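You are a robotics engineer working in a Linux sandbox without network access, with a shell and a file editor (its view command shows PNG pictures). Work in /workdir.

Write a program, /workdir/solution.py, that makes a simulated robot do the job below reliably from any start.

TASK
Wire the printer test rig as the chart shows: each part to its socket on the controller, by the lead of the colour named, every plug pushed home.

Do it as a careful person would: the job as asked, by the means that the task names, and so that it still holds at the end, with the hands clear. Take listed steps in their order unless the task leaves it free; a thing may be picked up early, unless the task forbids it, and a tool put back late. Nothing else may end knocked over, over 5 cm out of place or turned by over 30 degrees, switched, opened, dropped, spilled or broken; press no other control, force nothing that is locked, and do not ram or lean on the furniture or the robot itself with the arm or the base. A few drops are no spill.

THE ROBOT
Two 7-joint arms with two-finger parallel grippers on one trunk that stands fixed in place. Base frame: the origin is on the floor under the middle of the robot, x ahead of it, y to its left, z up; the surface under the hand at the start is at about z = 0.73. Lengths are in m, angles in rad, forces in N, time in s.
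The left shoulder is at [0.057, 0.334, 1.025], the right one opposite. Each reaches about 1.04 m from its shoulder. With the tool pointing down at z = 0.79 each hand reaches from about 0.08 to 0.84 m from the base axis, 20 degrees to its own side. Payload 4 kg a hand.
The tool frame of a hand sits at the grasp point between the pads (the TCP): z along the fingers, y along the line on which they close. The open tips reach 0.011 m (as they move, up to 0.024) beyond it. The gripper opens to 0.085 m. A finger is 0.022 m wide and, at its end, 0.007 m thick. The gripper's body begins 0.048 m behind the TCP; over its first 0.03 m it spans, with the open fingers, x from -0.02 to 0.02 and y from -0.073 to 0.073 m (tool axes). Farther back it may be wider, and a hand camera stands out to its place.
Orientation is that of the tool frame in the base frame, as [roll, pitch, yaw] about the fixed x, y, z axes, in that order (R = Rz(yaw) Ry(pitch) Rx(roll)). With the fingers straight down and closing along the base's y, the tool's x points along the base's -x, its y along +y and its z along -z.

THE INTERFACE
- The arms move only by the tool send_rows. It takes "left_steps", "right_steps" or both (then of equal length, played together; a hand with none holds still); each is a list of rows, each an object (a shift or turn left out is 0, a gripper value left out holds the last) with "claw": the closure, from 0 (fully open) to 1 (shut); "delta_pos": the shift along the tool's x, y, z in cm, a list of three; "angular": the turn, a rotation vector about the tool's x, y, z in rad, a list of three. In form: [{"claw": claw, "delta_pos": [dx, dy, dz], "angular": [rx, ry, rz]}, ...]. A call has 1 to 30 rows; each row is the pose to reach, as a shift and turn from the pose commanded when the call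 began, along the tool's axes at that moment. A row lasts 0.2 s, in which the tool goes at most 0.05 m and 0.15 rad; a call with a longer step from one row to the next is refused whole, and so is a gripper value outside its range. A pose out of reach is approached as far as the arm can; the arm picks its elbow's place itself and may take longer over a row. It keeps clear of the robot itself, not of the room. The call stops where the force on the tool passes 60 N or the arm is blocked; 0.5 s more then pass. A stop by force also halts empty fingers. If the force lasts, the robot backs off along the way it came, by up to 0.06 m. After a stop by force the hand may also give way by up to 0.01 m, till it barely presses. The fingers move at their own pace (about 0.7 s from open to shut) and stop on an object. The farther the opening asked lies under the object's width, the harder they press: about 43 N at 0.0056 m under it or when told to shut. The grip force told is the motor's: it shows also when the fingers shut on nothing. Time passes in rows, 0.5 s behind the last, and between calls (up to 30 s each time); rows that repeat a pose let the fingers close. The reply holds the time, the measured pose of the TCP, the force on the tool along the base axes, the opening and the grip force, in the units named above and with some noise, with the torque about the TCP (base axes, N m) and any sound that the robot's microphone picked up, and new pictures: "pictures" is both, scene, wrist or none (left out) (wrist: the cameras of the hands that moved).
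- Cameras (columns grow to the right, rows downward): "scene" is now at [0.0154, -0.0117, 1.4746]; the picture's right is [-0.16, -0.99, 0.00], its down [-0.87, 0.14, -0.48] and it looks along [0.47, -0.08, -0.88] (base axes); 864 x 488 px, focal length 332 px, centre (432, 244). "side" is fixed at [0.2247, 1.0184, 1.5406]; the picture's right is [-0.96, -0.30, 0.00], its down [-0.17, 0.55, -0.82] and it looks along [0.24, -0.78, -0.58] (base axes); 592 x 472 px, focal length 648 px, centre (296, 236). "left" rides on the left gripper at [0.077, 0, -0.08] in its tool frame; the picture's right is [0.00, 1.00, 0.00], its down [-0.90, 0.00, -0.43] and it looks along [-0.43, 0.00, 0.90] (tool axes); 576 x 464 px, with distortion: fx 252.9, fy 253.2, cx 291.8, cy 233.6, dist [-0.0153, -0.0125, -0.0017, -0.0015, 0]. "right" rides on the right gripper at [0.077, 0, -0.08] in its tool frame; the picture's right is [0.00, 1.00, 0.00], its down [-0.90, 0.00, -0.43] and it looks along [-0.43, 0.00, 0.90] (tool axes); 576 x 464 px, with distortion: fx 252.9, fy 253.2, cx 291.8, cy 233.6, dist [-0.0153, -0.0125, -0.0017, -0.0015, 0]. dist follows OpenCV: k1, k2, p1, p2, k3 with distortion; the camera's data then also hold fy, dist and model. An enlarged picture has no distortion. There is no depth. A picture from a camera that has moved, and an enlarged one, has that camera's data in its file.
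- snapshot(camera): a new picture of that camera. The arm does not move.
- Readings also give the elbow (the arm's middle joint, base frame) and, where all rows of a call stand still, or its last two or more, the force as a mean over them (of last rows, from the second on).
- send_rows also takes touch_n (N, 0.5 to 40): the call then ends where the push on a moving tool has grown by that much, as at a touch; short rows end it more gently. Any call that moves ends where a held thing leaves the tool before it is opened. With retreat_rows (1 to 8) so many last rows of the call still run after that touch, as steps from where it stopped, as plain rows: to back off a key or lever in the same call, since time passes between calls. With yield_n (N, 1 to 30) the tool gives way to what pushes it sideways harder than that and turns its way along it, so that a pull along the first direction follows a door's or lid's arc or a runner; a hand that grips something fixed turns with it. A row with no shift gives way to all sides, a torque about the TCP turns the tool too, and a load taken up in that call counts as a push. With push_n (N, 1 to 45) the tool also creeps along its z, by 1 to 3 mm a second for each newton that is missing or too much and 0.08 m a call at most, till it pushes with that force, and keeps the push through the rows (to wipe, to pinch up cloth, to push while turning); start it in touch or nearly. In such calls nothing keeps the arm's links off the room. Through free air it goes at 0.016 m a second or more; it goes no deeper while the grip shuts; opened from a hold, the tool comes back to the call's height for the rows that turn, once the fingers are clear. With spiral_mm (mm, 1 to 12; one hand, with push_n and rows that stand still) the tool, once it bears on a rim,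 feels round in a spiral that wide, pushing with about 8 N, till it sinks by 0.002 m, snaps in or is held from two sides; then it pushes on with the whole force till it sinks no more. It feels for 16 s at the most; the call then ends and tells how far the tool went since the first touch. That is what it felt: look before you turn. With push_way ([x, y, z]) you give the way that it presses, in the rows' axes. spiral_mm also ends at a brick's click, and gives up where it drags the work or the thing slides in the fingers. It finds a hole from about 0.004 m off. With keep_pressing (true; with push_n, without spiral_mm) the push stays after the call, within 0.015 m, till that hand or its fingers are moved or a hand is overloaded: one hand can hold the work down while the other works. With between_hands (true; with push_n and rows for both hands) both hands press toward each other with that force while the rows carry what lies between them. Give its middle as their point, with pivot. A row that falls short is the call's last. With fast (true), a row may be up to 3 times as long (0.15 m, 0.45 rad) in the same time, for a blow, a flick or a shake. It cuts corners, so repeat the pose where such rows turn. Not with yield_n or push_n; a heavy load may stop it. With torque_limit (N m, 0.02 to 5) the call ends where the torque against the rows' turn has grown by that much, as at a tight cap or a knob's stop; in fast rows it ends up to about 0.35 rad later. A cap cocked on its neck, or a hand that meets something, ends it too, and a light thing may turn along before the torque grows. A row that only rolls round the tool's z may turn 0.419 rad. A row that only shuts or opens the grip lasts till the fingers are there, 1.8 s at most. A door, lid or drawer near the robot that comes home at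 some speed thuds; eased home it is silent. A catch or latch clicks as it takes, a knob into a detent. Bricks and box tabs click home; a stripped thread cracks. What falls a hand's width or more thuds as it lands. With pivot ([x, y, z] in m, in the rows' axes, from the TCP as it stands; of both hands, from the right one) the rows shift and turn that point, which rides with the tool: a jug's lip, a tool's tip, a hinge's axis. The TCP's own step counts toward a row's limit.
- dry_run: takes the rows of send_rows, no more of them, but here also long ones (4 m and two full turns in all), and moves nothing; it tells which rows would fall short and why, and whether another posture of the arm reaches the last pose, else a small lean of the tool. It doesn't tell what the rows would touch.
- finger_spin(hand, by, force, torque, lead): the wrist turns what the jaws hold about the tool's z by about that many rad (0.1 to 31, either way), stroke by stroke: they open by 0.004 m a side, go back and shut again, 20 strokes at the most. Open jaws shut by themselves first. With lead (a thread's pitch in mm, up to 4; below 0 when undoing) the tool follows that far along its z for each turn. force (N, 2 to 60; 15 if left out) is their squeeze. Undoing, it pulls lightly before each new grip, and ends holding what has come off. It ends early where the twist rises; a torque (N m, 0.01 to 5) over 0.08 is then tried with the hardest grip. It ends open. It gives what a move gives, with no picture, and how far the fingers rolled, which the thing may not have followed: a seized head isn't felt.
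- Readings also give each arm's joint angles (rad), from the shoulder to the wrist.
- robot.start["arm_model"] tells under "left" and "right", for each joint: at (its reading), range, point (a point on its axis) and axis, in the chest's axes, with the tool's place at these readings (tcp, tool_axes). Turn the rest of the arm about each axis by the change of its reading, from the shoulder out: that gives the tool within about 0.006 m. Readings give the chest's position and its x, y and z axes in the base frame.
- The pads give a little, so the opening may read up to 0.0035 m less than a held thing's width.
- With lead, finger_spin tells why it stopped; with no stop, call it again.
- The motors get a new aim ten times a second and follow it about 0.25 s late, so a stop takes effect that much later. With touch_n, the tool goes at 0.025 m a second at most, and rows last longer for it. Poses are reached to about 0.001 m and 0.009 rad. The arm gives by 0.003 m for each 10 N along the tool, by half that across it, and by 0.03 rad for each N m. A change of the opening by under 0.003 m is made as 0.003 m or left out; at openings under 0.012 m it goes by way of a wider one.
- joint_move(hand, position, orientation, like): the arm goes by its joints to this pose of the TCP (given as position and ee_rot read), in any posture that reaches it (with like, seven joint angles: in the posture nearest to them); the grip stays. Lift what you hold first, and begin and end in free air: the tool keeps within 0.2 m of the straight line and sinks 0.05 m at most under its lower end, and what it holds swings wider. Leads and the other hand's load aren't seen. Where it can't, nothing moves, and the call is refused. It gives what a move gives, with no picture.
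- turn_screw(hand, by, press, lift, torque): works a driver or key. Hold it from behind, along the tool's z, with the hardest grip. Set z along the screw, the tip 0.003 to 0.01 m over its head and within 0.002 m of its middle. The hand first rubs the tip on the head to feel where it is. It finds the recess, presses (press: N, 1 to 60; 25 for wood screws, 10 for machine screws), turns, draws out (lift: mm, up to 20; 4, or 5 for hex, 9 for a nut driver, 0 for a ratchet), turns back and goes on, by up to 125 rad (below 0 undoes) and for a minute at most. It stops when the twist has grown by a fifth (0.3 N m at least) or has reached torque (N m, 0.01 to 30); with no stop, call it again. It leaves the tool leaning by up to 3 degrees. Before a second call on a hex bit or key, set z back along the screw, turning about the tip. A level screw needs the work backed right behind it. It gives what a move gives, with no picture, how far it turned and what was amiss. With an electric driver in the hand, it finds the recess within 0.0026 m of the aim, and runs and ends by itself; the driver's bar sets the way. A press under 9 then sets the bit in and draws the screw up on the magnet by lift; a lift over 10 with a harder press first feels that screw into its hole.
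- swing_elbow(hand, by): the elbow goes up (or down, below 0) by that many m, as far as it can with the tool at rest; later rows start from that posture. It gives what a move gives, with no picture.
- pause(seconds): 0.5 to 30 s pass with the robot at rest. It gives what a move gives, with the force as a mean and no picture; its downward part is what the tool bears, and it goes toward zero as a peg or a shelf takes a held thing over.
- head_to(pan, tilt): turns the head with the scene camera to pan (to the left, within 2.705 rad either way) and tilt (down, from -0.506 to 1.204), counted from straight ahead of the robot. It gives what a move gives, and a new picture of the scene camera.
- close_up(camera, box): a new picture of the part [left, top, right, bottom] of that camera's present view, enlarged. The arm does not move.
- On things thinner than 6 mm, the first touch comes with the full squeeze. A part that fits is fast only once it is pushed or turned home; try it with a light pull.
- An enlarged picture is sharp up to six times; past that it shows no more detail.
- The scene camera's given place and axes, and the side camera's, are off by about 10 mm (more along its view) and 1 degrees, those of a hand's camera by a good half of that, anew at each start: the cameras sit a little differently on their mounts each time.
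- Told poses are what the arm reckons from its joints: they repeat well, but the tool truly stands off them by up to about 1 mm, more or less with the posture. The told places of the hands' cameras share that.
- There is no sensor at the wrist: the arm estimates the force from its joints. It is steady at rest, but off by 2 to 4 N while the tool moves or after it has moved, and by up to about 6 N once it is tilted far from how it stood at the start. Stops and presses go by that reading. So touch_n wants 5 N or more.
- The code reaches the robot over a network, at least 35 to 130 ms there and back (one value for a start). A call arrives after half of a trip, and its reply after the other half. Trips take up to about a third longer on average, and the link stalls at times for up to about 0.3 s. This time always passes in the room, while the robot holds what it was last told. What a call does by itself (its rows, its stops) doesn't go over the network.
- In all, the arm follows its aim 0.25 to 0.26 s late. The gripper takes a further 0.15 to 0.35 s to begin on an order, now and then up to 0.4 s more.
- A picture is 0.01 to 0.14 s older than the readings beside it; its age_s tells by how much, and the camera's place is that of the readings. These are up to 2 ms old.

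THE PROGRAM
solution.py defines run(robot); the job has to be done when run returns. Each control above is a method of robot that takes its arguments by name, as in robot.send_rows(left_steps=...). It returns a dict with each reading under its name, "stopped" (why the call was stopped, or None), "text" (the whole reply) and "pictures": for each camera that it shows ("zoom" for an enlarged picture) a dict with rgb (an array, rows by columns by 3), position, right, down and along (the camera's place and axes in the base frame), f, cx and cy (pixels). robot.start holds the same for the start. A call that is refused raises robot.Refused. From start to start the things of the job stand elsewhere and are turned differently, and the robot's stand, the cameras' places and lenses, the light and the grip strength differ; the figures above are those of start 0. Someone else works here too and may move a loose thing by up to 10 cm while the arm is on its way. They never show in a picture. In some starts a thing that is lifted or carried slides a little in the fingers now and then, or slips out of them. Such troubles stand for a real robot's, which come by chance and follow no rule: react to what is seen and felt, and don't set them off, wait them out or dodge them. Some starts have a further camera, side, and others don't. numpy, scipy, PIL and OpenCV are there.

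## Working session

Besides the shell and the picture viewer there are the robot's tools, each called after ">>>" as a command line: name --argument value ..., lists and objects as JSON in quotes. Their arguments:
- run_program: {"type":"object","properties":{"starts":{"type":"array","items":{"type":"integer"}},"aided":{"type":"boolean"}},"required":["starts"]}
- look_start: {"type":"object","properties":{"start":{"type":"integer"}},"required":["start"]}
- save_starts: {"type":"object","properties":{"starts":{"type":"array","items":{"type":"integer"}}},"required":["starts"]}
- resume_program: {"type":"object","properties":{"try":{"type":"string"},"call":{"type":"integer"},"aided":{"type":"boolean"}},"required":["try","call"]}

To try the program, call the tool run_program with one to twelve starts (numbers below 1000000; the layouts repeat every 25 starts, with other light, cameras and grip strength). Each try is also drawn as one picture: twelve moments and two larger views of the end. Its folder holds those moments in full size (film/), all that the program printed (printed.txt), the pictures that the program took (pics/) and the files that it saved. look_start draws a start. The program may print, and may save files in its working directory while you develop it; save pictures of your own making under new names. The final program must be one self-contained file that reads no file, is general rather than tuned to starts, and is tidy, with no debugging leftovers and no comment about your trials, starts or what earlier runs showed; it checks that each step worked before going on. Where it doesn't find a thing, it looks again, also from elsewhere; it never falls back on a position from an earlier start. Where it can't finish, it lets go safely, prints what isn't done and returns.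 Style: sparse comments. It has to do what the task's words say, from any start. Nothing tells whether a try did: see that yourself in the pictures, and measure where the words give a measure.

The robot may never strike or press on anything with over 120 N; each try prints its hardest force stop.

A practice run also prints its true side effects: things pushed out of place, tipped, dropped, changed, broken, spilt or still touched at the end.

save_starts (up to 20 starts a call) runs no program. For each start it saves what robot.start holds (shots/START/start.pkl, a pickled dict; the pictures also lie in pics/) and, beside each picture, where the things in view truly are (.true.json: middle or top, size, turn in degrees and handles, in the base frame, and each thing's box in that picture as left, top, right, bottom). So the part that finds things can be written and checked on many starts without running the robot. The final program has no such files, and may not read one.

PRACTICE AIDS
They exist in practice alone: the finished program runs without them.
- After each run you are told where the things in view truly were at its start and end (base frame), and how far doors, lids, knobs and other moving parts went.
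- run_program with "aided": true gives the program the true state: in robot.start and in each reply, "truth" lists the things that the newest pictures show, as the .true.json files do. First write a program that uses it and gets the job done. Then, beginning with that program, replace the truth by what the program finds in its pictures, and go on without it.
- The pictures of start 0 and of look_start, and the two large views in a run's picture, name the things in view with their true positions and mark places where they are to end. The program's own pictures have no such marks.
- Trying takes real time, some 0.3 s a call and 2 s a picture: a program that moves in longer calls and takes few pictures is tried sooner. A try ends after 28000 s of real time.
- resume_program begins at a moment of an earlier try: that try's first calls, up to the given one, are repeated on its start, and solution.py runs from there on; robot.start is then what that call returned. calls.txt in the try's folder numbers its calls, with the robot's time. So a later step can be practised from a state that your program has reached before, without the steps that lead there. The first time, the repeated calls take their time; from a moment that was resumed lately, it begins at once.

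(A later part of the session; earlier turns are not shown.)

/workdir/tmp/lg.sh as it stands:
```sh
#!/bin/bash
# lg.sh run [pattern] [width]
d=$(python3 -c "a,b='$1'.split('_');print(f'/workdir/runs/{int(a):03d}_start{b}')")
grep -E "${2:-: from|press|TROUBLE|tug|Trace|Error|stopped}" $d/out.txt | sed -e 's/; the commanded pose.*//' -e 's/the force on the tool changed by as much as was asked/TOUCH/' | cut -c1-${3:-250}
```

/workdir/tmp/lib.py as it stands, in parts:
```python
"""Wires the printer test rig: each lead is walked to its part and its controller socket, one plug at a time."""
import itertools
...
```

```bash
cd /workdir; for r in 21_82 21_55 21_11 21_27; do echo "=== $r"; tmp/lg.sh $r ': from|TROUBLE|INJECT|tug|Trace|press False|pick.* r -?[12]\.' 125 | grep -v 'TROUBLE injected' | sed -e 's/ cost.* call/ @/' -e 's/ order.*//' -e 's/controller /c/' -e 's/: from//' -e 's/ room.*//' | tr -s ' ' | awk '{printf "%s | ", $0} END {print ""}'; done
```

```text
=== 21_82
orange [-0.164 0.139] to [-0.21 0.21] @ 43 | orange [-0.196 0.071] to [-0.25 0.15] @ 63 | red [-0.082 0.032] to cX @ 83 | INJECT roll 1 red call 95 | red [-0.079 0.108] to X motor @ 104 | INJECT drop at socket X motor call 118 | red [-0.033 0.248] to X motor @ 124 | red [-0.075 0.071] to cX @ 159 | blue [-0.092 -0.036] to cFAN @ 195 | INJECT drop in flight blue call 207 | blue [-0.052 0.075] to cFAN @ 213 | blue [-0.099 -0.084] to fan @ 256 | INJECT drop at socket fan call 271 | blue [-0.048 0.323] to fan @ 277 | purple [-0.13 -0.269] to feed motor @ 309 | purple [-0.059 -0.198] to cFEED @ 344 | yellow [-0.117 -0.329] to Z motor @ 379 | yellow [-0.122 -0.382] to cZ @ 414 | INJECT drop at socket cZ call 428 | yellow [-0.045 -0.124] to cZ @ 434 | orange [-0.248 0.149] to [-0.25 -0.03] @ 470 | INJECT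 drop in flight orange call 482 | orange [-0.229 0.196] to [-0.19 0.075] @ 488 | orange [-0.214 0.005] to cHEAT @ 508 | orange [-0.165 0.078] to heater @ 541 | green [-0.184 0.294] to Y motor @ 577 | green [-0.139 0.36 ] to cY @ 613 | 
=== 21_55
orange [-0.086 0.167] to [-0.19 0.165] @ 43 | orange [-0.124 0.234] to [-0.19 0.24] @ 63 | red [-0.083 0.031] to cX @ 83 | INJECT roll 1 red call 95 | red [-0.06 0.092] to X motor @ 104 | INJECT drop at socket X motor call 118 | red [-0.035 0.244] to X motor @ 124 |  press False 1.6/0 3.5/-1 5.0/1 5.0/7 5.1/11 5.0/15 5.0/19 5.4/17/-0.05 5.9/15/-0.10 6.6/17/-0.15 6.4/20/-0.10 5.8/21/-0.05  | TROUBLE the red plug did not go into the X motor socket call 178  | red [-0.079 0.075] to cX @ 182 | red [-0.056 0.212] to X motor @ 219 | INJECT drop in flight red call 231 | red [-0.046 0.207] to X motor @ 237 | purple [-0.14 -0.135] to [-0.15 -0.21] @ 272 | purple [-0.139 -0.068] to [-0.15 -0.15] @ 292 | blue [-0.081 -0.011] to cFAN @ 312 | INJECT drop at socket cFAN call 326 | blue [-0.034 0.098] to cFAN @ 332 |  press False 2.3/-2 4.5/-1 5.7/1 5.6/5 5.6/10 5.8/12 5.7/14 5.7/18 5.8/21 5.9/25 5.9/29 6.7/31 7.5/32 8.9/33 10.6/32 12.3/31 | TROUBLE the blue plug is not in the cFAN socket call 407  |  tug [-0.083 0.102 0.007] 3.1 [-0.05 0.001 0. ] 0.0023 [-0.0004 -0.0002 -0.0002] | blue [-0.061 0.102] to cFAN @ 427 | blue [-0.071 -0.05 ] to fan @ 459 | purple [-0.145 -0.211] to feed motor @ 497 | purple [-0.125 -0.142] to cFEED @ 534 | INJECT drop in flight purple call 546 | purple [-0.046 -0.083] to cFEED @ 552 | INJECT drop at socket cFEED call 566 | purple [-0.045 -0.038] to cFEED @ 572 | yellow [-0.107 -0.296] to Z motor @ 611 | yellow [-0.068 -0.338] to cZ @ 645 |  press False -0.9/7 -1.1/11 -1.0/12 -1.0/16 [-16. -1. 3.] [ 1. 0.4 -1.2] [0.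 0. 0.2] -0.02 |  press False -0.7/5 -0.8/8 -0.7/11 -0.9/13 [-13. -1. 2.] [ 1.1 0.9 -1.4] [0. 0. 0.] -0.024 |  press False -0.5/5 -0.5/10 -0.5/14 [-14. -2. 4.] [ 1.5 0.4 -1.3] [ 0. -0. 0.1] -0.012 |  press False -0.6/5 -0.5/9 -0.7/12 -0.7/14 [-14. -1. 2.] [ 1.3 0.6 -1.1] [0. 0. 0.] -0.016 |  press False -0.0/4 0.0/8 -0.3/11 -0.3/14 [-14. -4. 3.] [ 1.7 0.8 -1.5] [ 0. -0. 0.1] -0.021 |  press False 0.1/3 0.3/7 0.3/11 0.2/15 [-15. -2. 4.] [ 2.2 0.7 -1.3] [0. 0. 0.3] -0.021 |  press False -0.3/4 -0.3/8 -0.7/11 -0.7/14 [-14. -0. 2.] [ 1.3 0.8 -2.8] [0. 0. 0.1] -0.02 | TROUBLE the yellow plug did not go into the cZ socket call 735  | yellow [-0.063 -0.338] to cZ @ 739 | orange [-0.179 0.151] to [-0.23 0. ] @ 777 | orange [-0.219 0.186] to [-0.21 0.075] @ 797 | orange [-0.227 -0.002] to cHEAT @ 817 | orange [-0.185 0.079] to heater @ 854 | green [-0.095 0.343] to Y motor @ 889 | green [-0.077 0.375] to cY @ 926 | 
=== 21_11
orange [-0.11 0.226] to [-0.19 0.24] @ 43 | orange [-0.149 0.159] to [-0.19 0.18] @ 63 | red [-0.081 0.042] to cX @ 83 | INJECT roll 1 red call 95 | red [-0.082 0.118] to X motor @ 104 | INJECT drop at socket X motor call 118 | red [-0.035 0.245] to X motor @ 124 |  press False 1.9/0 3.7/-0 4.7/3 4.6/8 4.6/10 4.6/13 4.6/17 4.2/18/0.05 3.6/19/0.10 3.1/21/0.15 3.8/19/0.10 4.2/17/0.05 4.6/1 | TROUBLE the red plug did not go into the X motor socket call 178  | red [-0.073 0.08 ] to cX @ 182 | red [-0.052 0.214] to X motor @ 221 | INJECT drop in flight red call 233 | red [-0.046 0.205] to X motor @ 239 | green [-0.111 0.305] to Y motor @ 275 | INJECT drop at socket Y motor call 289 | green [-0.034 0.177] to Y motor @ 295 |  press False 1.5/0 3.5/1 5.5/1 5.5/5 5.6/9 5.5/13 5.6/16 5.5/20 5.0/18/0.05 4.4/20/0.10 4.0/21/0.15 4.5/20/0.10 5.0/17/0.05  | TROUBLE the green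 plug did not go into the Y motor socket call 349  | green [-0.034 0.176] to Y motor @ 353 |  press False 2.1/1 4.3/1 6.3/1 6.4/5 6.4/9 6.3/13 6.4/16 6.3/20 6.0/18/0.05 5.2/21/0.10 4.9/21/0.15 5.4/20/0.10 6.1/19/0.05  | TROUBLE the green plug is not in the Y motor socket call 430  | green [-0.028 0.174] to cY @ 438 |  tug [-0.073 0.181 0.007] 3.04 [-0.05 0.003 0. ] 0.0024 [ 0. 0.0004 -0.0002] | green [-0.073 0.201] to Y motor @ 453 | TROUBLE the green plug slipped out of the fingers call 467  | green [-0.064 0.21 ] to Y motor @ 471 | green [-0.091 0.338] to cY @ 507 | blue [-0.085 -0.037] to cFAN @ 544 | INJECT drop at socket cFAN call 558 | blue [-0.034 0.1 ] to cFAN @ 564 | INJECT drop in flight blue call 576 | blue [-0.107 -0.082] to [-0.15 0.015] @ 582 | blue [-0.06 0.103] to cFAN @ 602 | blue [-0.138 0.005] to fan @ 640 | purple [-0.116 -0.224] to feed motor @ 675 | purple [-0.112 -0.145] to cFEED @ 712 | yellow [-0.123 -0.288] to Z motor @ 748 | yellow [-0.096 -0.348] to cZ @ 783 | orange [-0.19 0.179] to [-0.19 0. ] @ 820 | orange [-0.198 0.201] to [-0.21 0.075] @ 840 | orange [-0.196 -0.005] to cHEAT @ 860 | orange [-0.184 0.079] to heater @ 894 | 
=== 21_27
orange [-0.092 0.2 ] to [-0.19 0.195] @ 43 | red [-0.122 0.024] to cX @ 63 | INJECT drop at socket cX call 77 | red [-0.05 0.021] to cX @ 83 | INJECT roll 1 red call 95 | red [-0.104 0.102] to X motor @ 104 | red [-0.057 0.059] to cX @ 139 | green [-0.133 0.311] to Y motor @ 180 | green [-0.125 0.378] to cY @ 218 | INJECT drop in flight green call 230 | green [-0.056 0.158] to cY @ 236 | TROUBLE the fingers met something beside the green plug call 245  | green [-0.05 0.153] to cY @ 249 |  tug [-0.09 0.172 0.007] 2.65 [-0.048 0.014 0. ] 0.0029 [-0.0006 0.0009 0.0021] | green [-0.052 0.147] to cY @ 262 | INJECT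 drop at socket cY call 276 | green [-0.054 0.073] to cY @ 282 | orange [-0.131 0.253] to [-0.15 0.33] @ 327 | blue [-0.132 -0.021] to cFAN @ 347 | blue [-0.105 -0.081] to [-0.09 -0.045] @ 387 | blue [-0.07 -0.043] to fan @ 407 | purple [-0.102 -0.252] to feed motor @ 443 | purple [-0.095 -0.178] to cFEED @ 479 | INJECT drop at socket cFEED call 493 | purple [-0.048 -0.031] to cFEED @ 499 | INJECT drop in flight purple call 512 | purple [-0.06 -0.053] to cFEED @ 518 | yellow [-0.146 -0.291] to Z motor @ 559 | yellow [-0.131 -0.357] to cZ @ 598 | orange [-0.151 0.328] to [-0.23 0.255] @ 636 | orange [-0.189 0.189] to [-0.17 0.015] @ 656 | orange [-0.217 0.231] to [-0.19 0.075] @ 678 | orange [-0.177 0.014] to cHEAT @ 698 | orange [-0.166 0.079] to heater @ 733 | 
```

```bash
cd /workdir; wc -l src/*.py; cat src/p1_base.py
```

```text
   38 src/dev.py
  231 src/p1_base.py
   67 src/p2_fit.py
  150 src/p3_rig.py
  304 src/p4_plugs.py
  136 src/p5_bench.py
  356 src/p6_hand.py
  364 src/p7_plan.py
 1646 total
"""Wires the printer test rig: each lead is walked to its part and its controller socket, one plug at a time."""
import itertools
from collections import namedtuple

import cv2
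import numpy as np
from scipy import ndimage
from scipy.optimize import least_squares, linear_sum_assignment
from scipy.spatial.transform import Rotation

TABLE = 0.73
UP = np.array([0.0, 0.0, 1.0])


class Trouble(Exception):
    """A step did not work."""


class Hemmed(Trouble):
    """Something is in the way of a plug."""


class Missing(Trouble):
    """A plug is not where it was seen."""


def wrap(angle):
    return (angle + np.pi) % (2 * np.pi) - np.pi


def direction(heading):
    return np.array([np.cos(heading), np.sin(heading), 0.0])


def turned(heading):
    return Rotation.from_rotvec(heading * UP).as_matrix()


def hand_axes(heading, lean=0.0, roll=0.0):
    """Tool axes with the camera looking along `heading` and the fingers tipped that way by `lean`."""
    return Rotation.from_euler('ZXY', [heading, roll, np.pi - lean]).as_matrix()


# ---------------------------------------------------------------- cameras

class View:
    """A pinhole picture. `mount` corrects the told camera pose: a turn and a shift in the camera's axes."""

    def __init__(self, picture, mount=None):
        self.rgb = picture.get('rgb')
        self.f = picture['f']
        self.centre = np.array([picture['cx'], picture['cy']]) - 0.5
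        u, _, vt = np.linalg.svd(np.column_stack([picture['right'], picture['down'], picture['along']]))
        self.told = u @ vt, np.array(picture['position'], float)
        self.remount(np.zeros(6) if mount is None else mount)

    def remount(self, mount):
        axes, position = self.told
        self.axes = axes @ Rotation.from_rotvec(mount[:3]).as_matrix()
        self.position = position + axes @ mount[3:]
        return self

    def project(self, points):
        q = (np.asarray(points) - self.position) @ self.axes
        return self.centre + self.f * q[..., :2] / np.maximum(q[..., 2:], 1e-3)

    def cast(self, pixels, z):
        """Where the rays of these pixels meet the level plane at height z."""
        xy = (np.asarray(pixels, float) - self.centre) / self.f
        rays = np.concatenate([xy, np.ones_like(xy[..., :1])], -1) @ self.axes.T
        return self.position + rays * (z - self.position[2]) / np.minimum(rays[..., 2:], -1e-3)

    def covers(self, points, margin=0):
        uv = self.project(points)
        return np.all((uv >= margin) & (uv <= np.array(self.rgb.shape[1::-1]) - 1 - margin), -1)

    def region(self, points):
        hull = cv2.convexHull(np.clip(self.project(points), -1e4, 1e4).astype(np.int32))
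        return cv2.fillConvexPoly(np.zeros(self.rgb.shape[:2], np.uint8), hull, 1) > 0

    def sample(self, points, image=None):
        uv = self.project(points).astype(np.float32)
        return cv2.remap(self.rgb if image is None else image, uv[..., 0], uv[..., 1], cv2.INTER_LINEAR)


def enlarged(robot, camera, whole, points, most=6.0):
    """The closest picture of `camera` that holds all the points; `whole` is its present full view."""
    size = np.array(whole.rgb.shape[1::-1], float)
    uv = whole.project(points).reshape(-1, 2)
    low, high = uv.min(0), uv.max(0)
    half = size / 2 * np.clip(((high - low) / size).max(), 1 / most, 1)
    middle = np.clip((low + high) / 2, half, size - half)
    box = np.round([*(middle - half), *(middle + half)]).astype(int).tolist()
    return robot.close_up(camera=camera, box=box)['pictures']['zoom']


def fit_mount(view, points, pixels):
    """Remounts a view so that it shows the points at these pixels, and returns that mount."""
    misfit = lambda mount: np.r_[(view.remount(mount).project(points) - pixels).ravel() / 0.7, mount / np.repeat([0.025, 0.012], 3)]
    mount = least_squares(misfit, np.zeros(6), loss='soft_l1', x_scale=0.01).x
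    view.remount(mount)
    return mount


# ---------------------------------------------------------------- arms

Pose = namedtuple('Pose', 'position heading lean roll', defaults=(0.0, 0.0))

PARK_JOINTS = [-1.0, 0.35, -0.64, 1.5, 0.21, 1.37, 1.92]
WRIST_LENGTH = 0.3095
WRIST_REACH = 0.715
FINGER_REACH = 0.0244


def raised(pose, by):
    return pose._replace(position=pose.position + by * UP)


def withdrawn(pose, by):
    return pose._replace(position=pose.position - by * hand_axes(*pose[1:])[:, 2])


def claw_for(opening):
    return float(np.interp(opening, [0.0, 0.0173, 0.034, 0.0592, 0.0852], [1.0, 0.8, 0.6, 0.3, 0.0]))


class Arm:
    def __init__(self, robot, side):
        self.robot, self.side = robot, side
        self.sign = 1 if side == 'left' else -1
        self.shoulder = np.array(robot.start['chest position']) + [0.057, self.sign * 0.334, 0.0]
        self.home = Pose(np.array([0.42, self.sign * 0.55, 1.07]), self.sign * np.pi / 2)
        self.mount = np.zeros(6)
        self.heading = 0.0
        self.read(robot.start)
        self.camera = View(robot.start['pictures'][side])
        self.camera_in_tool = self.axes.T @ self.camera.axes, self.axes.T @ (self.camera.position - self.position)

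    def read(self, reply):
        get = lambda name: reply[f'{self.side}_{name}']
        self.position = np.array(get('position'), float)
        self.axes = Rotation.from_euler('xyz', get('ee_rot')).as_matrix()
        self.force = np.array(reply.get(f'{self.side}_mean force', get('ft_force')), float)
        self.opening = get('opening')
        self.joints = np.array(get('joint angles'))
        y, z = self.axes[:, 1], self.axes[:, 2]
        self.heading += wrap(np.arctan2(-y[0], y[1]) - self.heading)
        self.pose = Pose(self.position, self.heading, np.arcsin(z @ direction(self.heading)), np.arcsin(y[2]))
        return reply

    def wrist(self, pose):
        return pose.position - WRIST_LENGTH * hand_axes(*pose[1:])[:, 2] - self.shoulder

    def middle_heading(self, pose):
        """The heading that is about midway in the travel of the last joint, with the elbow out."""
        x, y, _ = self.wrist(pose).T
        return np.arctan2(y, x) + self.sign * (2.5 + 2.2 * np.maximum(np.hypot(x, y) - 0.56, 0))

    def unwound(self, pose):
        middle = self.middle_heading(pose)
        return pose._replace(heading=middle + wrap(pose.heading - middle))

    def between(self, poses, step, turn):
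        last, out = self.pose, []
        for pose in poses:
            a, b = np.r_[last.position, last[1:]], np.r_[pose.position, pose[1:]]
            count = max(1, np.linalg.norm(b[:3] - a[:3]) / step, np.linalg.norm(b[3:] - a[3:]) / turn)
            out += [Pose(c[:3], *c[3:]) for c in np.linspace(a, b, int(np.ceil(count)) + 1)[1:]]
            last = pose
        return out

    def rows(self, poses):
        return [{'delta_pos': (100 * self.axes.T @ (p.position - self.position)).tolist(),
                 'angular': Rotation.from_matrix(self.axes.T @ hand_axes(*p[1:])).as_rotvec().tolist()} for p in poses]

    def send(self, rows, **options):
        try:
            return self.read(self.robot.send_rows(**{f'{self.side}_steps': rows}, **options))
        except self.robot.Refused as refusal:
            raise Trouble(f'a move of the {self.side} arm was refused: {refusal}') from None

    def reaches(self, poses):
        if any(np.linalg.norm(self.wrist(p)) > WRIST_REACH for p in poses):
            return False
        try:
            reply = self.robot.dry_run(**{f'{self.side}_steps': self.rows(self.between(poses, 0.25, 0.7))})
        except self.robot.Refused:
            return False
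        return 'short' not in reply['text']

    def move(self, *poses, step=0.04, opening=None, **options):
        """Goes through the poses. Returns why it stopped on the way, or None."""
        path = self.between(poses, step, 0.12)
        while path:
            part, path = path[:22], path[22:]
            rows = self.rows(part if path else part + part[-1:])
            if opening is not None:
                rows[0]['claw'] = claw_for(opening)
            self.heading = part[len(part) // 2].heading
            reply = self.send(rows, **options)
            if reply['stopped']:
                return reply['stopped']
            if np.linalg.norm(self.position - part[-1].position) > 0.02 or abs(self.heading - part[-1].heading) > 0.15:
                return 'out of reach'
        return None

    def go(self, *poses, **options):
        reason = self.move(*poses, **options)
        if reason:
            raise Trouble(f'the {self.side} arm stopped: {reason}')

    def nudge(self, shift, turn, pivot):
        """Shifts and turns the commanded pose a little, keeping whatever load is on the tool, and rests there."""
        row = {'delta_pos': (100 * self.axes.T @ shift).tolist(), 'angular': (self.axes.T @ turn).tolist()}
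        return self.send([row] * 3, pivot=pivot.tolist())

    def grip(self, opening):
        return self.send([{'claw': claw_for(opening)}] * 3)

    def look(self, points, most=4.0):
        axes, position = self.camera_in_tool
        self.camera.told = self.axes @ axes, self.position + self.axes @ position
        return View(enlarged(self.robot, self.side, self.camera.remount(self.mount), points, most), self.mount)

    def take_home_posture(self):
        self.go(self.pose._replace(position=np.r_[self.position[:2], max(self.position[2], self.home.position[2])]))
        turn = Rotation.from_matrix(hand_axes(self.home.heading)).as_euler('xyz')
        self.heading = self.home.heading
        self.read(self.robot.joint_move(hand=self.side, position=self.home.position.tolist(),
                                        orientation=turn.tolist(), like=PARK_JOINTS))
```

```bash
cd /workdir; cat src/p6_hand.py
```

```text
# ---------------------------------------------------------------- handling plugs

Grip = namedtuple('Grip', 'arm heading lean reversed')
Hold = namedtuple('Hold', 'grip plug table offset partner')

SPAN = 0.25
CARRY_HEIGHT = 0.062
STAND_OFF = 0.04
LOW_TIPS, HIGH_TIPS = 0.002, 0.0055
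LEANS = (0.0, 0.1, -0.1, 0.2, -0.2, 0.3, -0.3, 0.4, -0.45, 0.5, -0.6, -0.8)
SOCKET_LEANS = [lean for lean in LEANS if lean >= -0.3]
TWISTS = (0.0, 0.2, -0.2, 0.38, -0.38, np.pi)
HAND_BULGES = np.array([[-0.045, 0, -0.135], [0.1, 0, -0.08], [0, 0.06, -0.06], [0, -0.06, -0.06]])
ROCKING = (0.05, 0.1, 0.15, 0.1, 0.05, 0.0, -0.05, -0.1, -0.05, 0.0)


def grasp_offset(lean, tips=LOW_TIPS):
    """From the middle of a plug lying flat to the TCP, in axes along the hand's heading."""
    height = tips + FINGER_REACH * np.cos(lean) + 0.011 * abs(np.sin(lean))
    back = 0.002 + (height - 0.009) * np.tan(lean) + 0.03 * np.clip(-lean, 0, 0.3)
    return np.array([-back, 0, height - HALF_BODY[2]])


def span(points, partner):
    """How far apart the cable's ends are with a plug at these points, facing the rig."""
    return np.linalg.norm((points - partner.position + 0.021 * (direction(partner.heading) - direction(0)))[..., :2], axis=-1)


def is_seated(plug):
    return plug.position[2] > 0.02


class Handler(Bench):
    """Moves one plug at a time, to a free spot or into its socket. Points and plugs are in the rig frame."""

    def __init__(self, robot):
        super().__init__(robot)
        self.sighted = self.held = None
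        self.proud = set()

    def hand_at(self, grip, point, offset, turn=0.0):
        """The hand's pose for a plug at `point`, turned by `turn` since it was gripped."""
        heading = grip.heading + turn
        return Pose(self.rig.world(point) + turned(heading) @ offset, heading, grip.lean)

    def turn_to_rig(self, grip):
        return wrap(self.rig.heading - grip.heading + np.pi * grip.reversed)

    def flight(self, grip, offset, plug, partner, goal):
        """The way to above the goal: high, so that the cable hangs clear, but not so as to tauten it or roll its other plug."""
        poses, turn = [], self.turn_to_rig(grip)
        for share in np.linspace(0, 1, 6):
            point = plug.position + share * (np.asarray(goal) - plug.position)
            point[0] = min(point[0], -0.075) if share else point[0]
            across = span(point, partner)
            height = min(np.sqrt(max(SPAN ** 2 - across ** 2, 0)), 0.18 if is_seated(partner) else min(across, 0.13))
            points = [[*point[:2], z] for z in np.linspace(max(height, CARRY_HEIGHT), CARRY_HEIGHT, 8)]
            points += [[x, point[1], CARRY_HEIGHT] for x in np.arange(point[0], -STAND_OFF, 0.01) if share]
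            choices = [self.hand_at(grip, p, offset, share * turn) for p in points]
            poses.append(next((p for p in choices if np.linalg.norm(grip.arm.wrist(p)) < WRIST_REACH - 0.01), choices[-1]))
        return poses + [self.hand_at(grip, [min(goal[0], -STAND_OFF), goal[1], CARRY_HEIGHT], offset, turn)]

    def strain(self, grip, points, margin=0.0):
        """How awkward it is, in moves, to have a plug on the table at these points in this grip."""
        arm, pose = grip.arm, self.hand_at(grip, points, grasp_offset(grip.lean))
        stretch = np.max([np.linalg.norm(arm.wrist(p), axis=-1) for p in (pose, withdrawn(pose, 0.085), raised(pose, 0.055))], 0)
        cramp = np.abs(grip.heading - arm.middle_heading(pose))
        cost = 8 * np.maximum(stretch - 0.68, 0) + np.maximum(cramp - 2.7, 0) + 0.05 * stretch + max(grip.lean, -1.5 * grip.lean) / 3
        return np.where((stretch + margin < WRIST_REACH) & (cramp < 3.3), cost, np.inf)

    def overhang(self, grip, points):
        """A cost for how far the hand or its camera would then stand out over the rig."""
        pose = self.hand_at(grip, points, grasp_offset(grip.lean))
        bulge = np.max(HAND_BULGES @ hand_axes(*pose[1:]).T @ self.rig.axes[:, 0])
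        return 60 * np.maximum(self.rig.local(pose.position)[..., 0] + bulge, 0)

    def grips(self, plug):
        """The ways to take this plug, as (cost, grip)."""
        found = []
        for twist in TWISTS:
            for arm, pose in self.attitudes(plug.position, [plug.heading + twist], LEANS):
                grip = Grip(arm, pose.heading, pose.lean, twist > 1)
                found.append((self.strain(grip, plug.position) + self.overhang(grip, plug.position) + min(abs(twist), 0.6), grip))
        return [pair for pair in found if np.isfinite(pair[0])]

    def way_to(self, goal, grip, offset, plug, partner):
        end = self.hand_at(grip, goal + [0.01 * (goal[2] > 0.02), 0, 0], offset, self.turn_to_rig(grip))
        return self.flight(grip, offset, plug, partner, goal) + [end]

    def can_take(self, grip, plug, partner, goal):
        offset = grasp_offset(grip.lean)
        take = self.hand_at(grip, plug.position, offset)
        return grip.arm.reaches([*self.route(grip.arm, withdrawn(take, 0.085)), take, *self.way_to(goal, grip, offset, plug, partner)])

    def can_bring(self, hold, goal):
        return hold.grip.arm.reaches(self.way_to(goal, hold.grip, hold.offset, hold.plug, hold.partner))

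    def sight(self, grip, plug):
        """Hovers over the plug and makes sure that it still lies where it was seen."""
        arm = grip.arm
        hover = withdrawn(self.hand_at(grip, plug.position, grasp_offset(grip.lean)), 0.085)
        arm.go(*self.route(arm, hover), opening=0.085)
        view, near = self.map_around(arm, plug.position, 0.11)
        table = near.table[tuple(near.index(plug.position).astype(int))]
        guesses = [plug] + [p for p in near.plugs[plug.colour] if apart(p, plug) < 0.03]
        fitted = max((fit_plug(view, self.rig, table, guess) for guess in guesses), key=lambda p: p.score)
        if fitted.score < 0.45 or apart(fitted, plug) > 0.035:
            raise Missing(f'the {plug.colour} plug is not where it was seen')
        if abs(wrap(fitted.heading - plug.heading)) > 0.6:
            self.sighted = fitted
            raise Trouble(f'the {plug.colour} plug points another way')
        return fitted, table, near

    def view_plug(self, arm, point, *also):
        return arm.look(self.rig.world(np.vstack([point + box_corners((-0.032, 0.032), (-0.03, 0.03), [0]), *also])))

    def matched(self, grip, twist, plug):
        """The grip adjusted to how the plug really lies, as far as the arm can follow."""
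        square = grip._replace(heading=grip.heading + wrap(self.rig.heading + plug.heading + twist - grip.heading))
        level = square._replace(lean=grip.lean - plug.pitch * np.cos(twist))
        for choice in (level, square):
            take = self.hand_at(choice, plug.position, grasp_offset(choice.lean))
            if grip.arm.reaches([raised(take, 0.04), take]):
                return choice
        return grip

    def pick(self, grip, plug, partner, insist):
        arm, twist = grip.arm, wrap(grip.heading - self.rig.heading - plug.heading)
        plug, table, near = self.sight(grip, plug)
        arm.go(raised(self.hand_at(grip, plug.position, grasp_offset(grip.lean)), 0.04), opening=0.05, touch_n=10)
        plug = fit_plug(self.view_plug(arm, plug.position), self.rig, table, plug)
        to_plugs, to_cables = near.room_beside(plug)
        print(f'  pick {plug.colour} {plug.position.round(3)} h {plug.heading:.2f} p {plug.pitch:.2f} r {plug.roll:.2f} score {plug.score:.2f} room {to_plugs.round(3)} {to_cables.round(3)} {arm.side} lean {grip.lean} twist {twist:.2f}')  # DBG
        if plug.score < 0.45:
            raise Trouble(f'the {plug.colour} plug was not made out')
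        if not insist and (to_plugs.min() < 0.018 or to_cables.min() < 0.005):
            raise Hemmed(f'there is no room beside the {plug.colour} plug')
        grip = self.matched(grip, twist, plug)
        width = np.ptp(BODY @ plug_axes(self.rig.heading + plug.heading - grip.heading, *plug[3:5])[1]) + 0.002 * abs(twist)
        opening = np.clip(2 * (min(to_plugs.min(), to_cables.min()) - 0.0095), width + 0.007, width + 0.013)
        tips = HIGH_TIPS if to_cables.min() < opening / 2 + 0.008 else LOW_TIPS
        if on_side(plug) and not WIRING[plug.colour][0].round:
            tips = 0.009
        level = plug.position[2] if plug.position[2] > 0.016 else HALF_BODY[2]
        take = self.hand_at(grip, [*plug.position[:2], level], grasp_offset(grip.lean, tips))
        arm.go(raised(take, 0.026), opening=opening, touch_n=10)
        arm.grip(opening)
        if arm.move(take, touch_n=6) and arm.position[2] > take.position[2] + 0.003:
            arm.move(raised(take, 0.04))
            raise Hemmed(f'the fingers met something beside the {plug.colour} plug')
        arm.grip(0.0)
        self.sighted = None
        return self.confirm_hold(grip, plug, partner, table)

    def confirm_hold(self, grip, plug, partner, table):
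        """Measures the plug between the shut fingers. The hold's lean and offset are those with which the plug is level."""
        arm, view = grip.arm, self.view_plug(grip.arm, plug.position)
        roll = np.pi / 2 * (arm.opening < 0.016)
        lowest = -np.min(BODY @ plug_axes(0, plug.pitch, roll)[2])
        height = plug.position[2] if plug.position[2] > 0.016 else lowest
        plug = plug._replace(position=np.r_[plug.position[:2], height], roll=roll,
                             heading=wrap(arm.heading - self.rig.heading + np.pi * grip.reversed))
        mask = plug_mask(view, self.rig, table, plug)
        plug = plug._replace(score=0.0) if mask is None else refine(view, self.rig, mask, plug, [0.01, 0.01, 0, 0.1, 0, 0])
        pitch = -plug.pitch if grip.reversed else plug.pitch
        offset = (arm.position - self.rig.world(plug.position)) @ plug_axes(arm.heading, pitch)
        print(f'  grip open {arm.opening} F {arm.force} offset {(offset * 1000).round(1)} score {plug.score:.2f} dh {wrap(plug.heading + self.rig.heading - arm.heading):.3f}')  # DBG
        if not 0.011 < arm.opening < 0.0205 or plug.score < 0.35:
            self.let_go(arm)
            raise Trouble(f'the {plug.colour} plug was not gripped')
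        self.held = Hold(grip._replace(lean=grip.lean + pitch), plug, table, offset, partner)
        return self.held

    def let_go(self, arm):
        self.held = None
        arm.grip(0.028)
        arm.move(raised(arm.pose, 0.05))

    def holding(self, hold, point):
        return self.hand_at(hold.grip, point, hold.offset, self.turn_to_rig(hold.grip))

    def check_hold(self, hold):
        if hold.grip.arm.opening < 0.011:
            self.let_go(hold.grip.arm)
            raise Trouble(f'the {hold.plug.colour} plug slipped out of the fingers')

    def carry(self, hold, goal):
        arm = hold.grip.arm
        reason = arm.move(*self.flight(hold.grip, hold.offset, hold.plug, hold.partner, goal), touch_n=10)
        print('  carried', reason, arm.force, arm.opening)  # DBG
        self.check_hold(hold)
        if reason:
            self.put_back(hold)
            raise Hemmed(f'the {hold.plug.colour} lead was held up on the way')

    def put_back(self, hold):
        arm = hold.grip.arm
        here = self.rig.local(arm.position)
        way = self.flight(hold.grip, hold.offset, hold.plug, hold.partner, here)[:-1]
        way = [p._replace(position=np.r_[p.position[:2], min(p.position[2], arm.position[2] + 0.06)]) for p in way[::-1]]
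        arm.move(*way, step=0.02)
        self.set_down(arm, self.hand_at(hold.grip, hold.plug.position, hold.offset))

    def set_down(self, arm, pose):
        arm.move(raised(pose, 0.015), step=0.02)
        arm.move(raised(pose, 0.0007), touch_n=5)
        self.let_go(arm)

    def lay(self, hold, spot):
        print('  lay', spot[:2].round(3))  # DBG
        self.carry(hold, spot)
        self.set_down(hold.grip.arm, self.holding(hold, [*spot[:2], HALF_BODY[2 - on_side(hold.plug)]]))

    def line_up(self, hold, socket):
        """Holds the plug before its socket and measures both in one picture. Returns the hole and the hold as seen."""
        arm, stand = hold.grip.arm, np.array([-STAND_OFF, socket.y, socket.z])
        arm.move(self.holding(hold, stand), step=0.015)
        self.check_hold(hold)
        hole = np.array([0, socket.y, socket.z])
        view = self.view_plug(arm, stand + [0.004, 0, 0], hole + 0.015 * UP)
        seen = find_socket(view, self.rig, socket, 0.006)
        if seen is not None:
            hole = self.rig.local(view.cast(view.project(self.rig.world(seen)), TABLE + socket.z))
        middle = arm.position - turned(arm.heading) @ hold.offset
        mask = lead_mask(view, hold.table, middle, plug_axes(arm.heading), hold.plug.colour)
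        if mask is not None:
            place = lambda x: [p @ plug_axes(arm.heading + x[4], x[3], hold.plug.roll).T + middle + turned(arm.heading) @ x[:3] for p in (BODY, BOOT)]
            x, share = fit_outline([(view, mask)], place, np.zeros(5), [0.004, 0.002, 0.0002, 0.01, 0.03], [0.006, 0.004, 0.003, 0.002, 0.002])
            print(f'  line up {socket.name} seen {seen is not None} hole {((hole - [0, socket.y, socket.z]) * 1000).round(1)} slid {(x * 1000).round(1)} share {share:.2f}')  # DBG
            if share > 0.6:
                hold = hold._replace(offset=hold.offset - x[:3])
        return hole, hold

    def press(self, arm, tip, gap, length, rounds=2):
        """Pushes the held plug's tip, `gap` before its hole, in by short steps; eases side loads and rocks it if it sticks.

        Returns whether it snapped home, and how deep it went.
        """
        rest, axes, pivot = arm.force, arm.axes, arm.axes.T @ (tip - arm.position)
        nudge = lambda shift, pitch: arm.nudge(self.rig.axes @ shift, self.rig.axes[:, 1] * pitch, pivot)
        eased, aim, tilt, rocks, history, snapped = np.zeros(3), 0.0, 0.0, [], [], False
        while True:
            moved = (arm.position + arm.axes @ pivot - tip) @ self.rig.axes
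            force = (arm.force - rest) @ self.rig.axes
            depth, load = moved[0] - gap, -force[0]
            history.append((depth, load, aim))
            gone, grown, _ = np.subtract(history[-1], history[-3:][0])
            stuck = load > 40 or (load > 24 and grown < 1.5 and gone < 0.0015) or (load > 16 and depth < length - 0.0065)
            if gone > 0.002:
                rocks = []
            if snapped or (load > 13 and depth < 0.002) or (stuck and not rocks and not rounds) or len(history) > 60:
                break
            if stuck and not rocks:
                rocks, rounds = [aim - np.copysign(1, moved[2]) * r for r in ROCKING], rounds - 1
            step = 0.0 if stuck else 0.002
            aim = rocks.pop(0) if rocks else aim
            pitch = Rotation.from_matrix(arm.axes @ axes.T).as_rotvec() @ self.rig.axes[:, 1]
            turn = np.clip(tilt + aim - pitch, aim - 0.07, aim + 0.03) - tilt
            ease = np.clip(eased + 0.0001 * (force - np.clip(force, -2, 2)) * [0, 1, 1], -0.003, 0.003) - eased
            snapped = 'snap' in nudge(ease + [step, 0, 0], turn)['text']
            eased, tilt = eased + ease, tilt + turn
        print('  press', snapped, ' '.join(f'{d * 1000:.1f}/{f:.0f}' + (f'/{a:.2f}' if a else '') for d, f, a in history[2:]), force.round(0), (moved * 1000).round(1), (eased * 1000).round(1), round(tilt, 3))  # DBG
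        for _ in range(4):
            if load > 3:
                nudge([-min(0.0004 * load, 0.012), 0, 0] - 0.5 * eased, aim - tilt)
                eased, tilt, load = 0.5 * eased, aim, (rest - arm.force) @ self.rig.axes[:, 0]
        return snapped, depth

    def insert(self, hold, socket):
        arm, gap, length = hold.grip.arm, 0.002, tip_length(socket)
        self.carry(hold, seat(socket))
        hole, hold = self.line_up(hold, socket)
        for dy, dz in ((0, 0), (0, 3), (0, -3), (2.5, 0), (-2.5, 0), (0, 6), (0, -6)):
            tip = hole + [-gap, dy / 1000, dz / 1000]
            pose = self.holding(hold, tip - [HALF_BODY[0] + length, 0, 0])
            arm.move(pose, step=0.01)
            arm.move(pose)
            self.check_hold(hold)
            snapped, depth = self.press(arm, self.rig.world(tip) + arm.position - pose.position, gap, length)
            if snapped or depth > length - 0.006:
                self.seated.add(socket)
                self.let_go(arm)
                self.secure(arm, socket, hold.plug.colour, hold.table, snapped)
                return
            arm.move(arm.pose._replace(position=arm.position - direction(self.rig.heading) * (max(depth, 0) + 0.004)), step=0.005)
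            if depth > 0.002:
                break
        arm.move(self.holding(hold, [-STAND_OFF, socket.y, CARRY_HEIGHT]), step=0.02)
        self.put_back(hold)
        raise Trouble(f'the {hold.plug.colour} plug did not go into the {socket.name} socket')

    def secure(self, arm, socket, colour, table, snapped=True):
        """Checks from above that the plug is home; if it stands out, takes it again and pushes."""
        for lean in (0.3, 0.5, 0.1, None):
            gap = gap_at(self.view_plug(arm, seat(socket)), self.rig, table, socket, colour)
            if gap is None:
                self.seated.discard(socket)
                raise Trouble(f'the {colour} plug is not in the {socket.name} socket')
            if gap < (0.0024 if snapped or lean is None else 0.0015):
                self.proud.discard(socket)
                return
            self.proud.add(socket)
            if lean is None:
                break
            middle = seat(socket) - [gap, 0, 0]
            takes = [self.hand_at(Grip(arm, arm.heading, v, False), middle, grasp_offset(v), wrap(self.rig.heading - arm.heading))
                     for v in sorted(SOCKET_LEANS, key=lambda v: abs(v - lean))]
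            take = next((pose for pose in takes if arm.reaches([raised(pose, 0.04), pose])), None)
            if take is not None:
                arm.go(raised(take, 0.04), opening=0.028)
                if not arm.move(take, touch_n=8):
                    arm.grip(0.0)
                    tip = middle + [HALF_BODY[0] + tip_length(socket), 0, 0]
                    snapped |= self.press(arm, self.rig.world(tip), -tip[0], tip_length(socket), int(lean != 0.3))[0]
                self.let_go(arm)
        raise Trouble(f'the {colour} plug in the {socket.name} socket is not home')

    def roll_flat(self, hold, spot, way):
        """Stands a plug that is held on its side on one edge, past its balance, and lets it fall flat. False if out of reach."""
        arm, middle = hold.grip.arm, np.array([*spot[:2], 0.0125])
        upright = self.holding(hold, middle)
        tilt = Rotation.from_rotvec(0.8 * way * direction(upright.heading))
        tilted = upright._replace(position=self.rig.world(middle) + tilt.apply(upright.position - self.rig.world(middle)), roll=0.8 * way)
        if not arm.reaches(self.flight(hold.grip, hold.offset, hold.plug, hold.partner, spot) + [raised(tilted, 0.04), tilted, withdrawn(tilted, 0.04)]):
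            return False
        self.carry(hold, spot)
        arm.go(raised(tilted, 0.04), raised(tilted, 0.015), step=0.02)
        arm.move(tilted, touch_n=5)
        arm.grip(0.02)
        self.held = None
        arm.move(withdrawn(arm.pose, 0.04), raised(withdrawn(arm.pose, 0.04), 0.04), step=0.01)
        return True

    def tug(self, point, heading, drag):
        """Pinches the cable that runs through a point along a heading, and drags it. False if out of reach."""
        for arm, tips in self.attitudes([*point[:2], 0.001], (heading, heading + np.pi), LEANS):
            low = raised(withdrawn(tips, FINGER_REACH), 0.011 * abs(np.sin(tips.lean)))
            end = low._replace(position=low.position + self.rig.axes @ drag + 0.004 * UP)
            if self.approach(arm, raised(low, 0.06), low, end, raised(end, 0.05)):
                break
        else:
            return False
        arm.go(raised(low, 0.035), opening=0.024, touch_n=10)
        arm.grip(0.024)
        arm.move(low, touch_n=5)
        arm.grip(0.0)
        held = 0.001 < arm.opening < 0.02
        print('  tug', point.round(3), round(heading, 2), drag.round(3), arm.opening, (arm.position - low.position).round(4))  # DBG
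        if held:
            arm.move(raised(low, 0.004), end, touch_n=7)
        self.let_go(arm)
        if not held:
            raise Trouble('a cable was not gripped')
        return True
```

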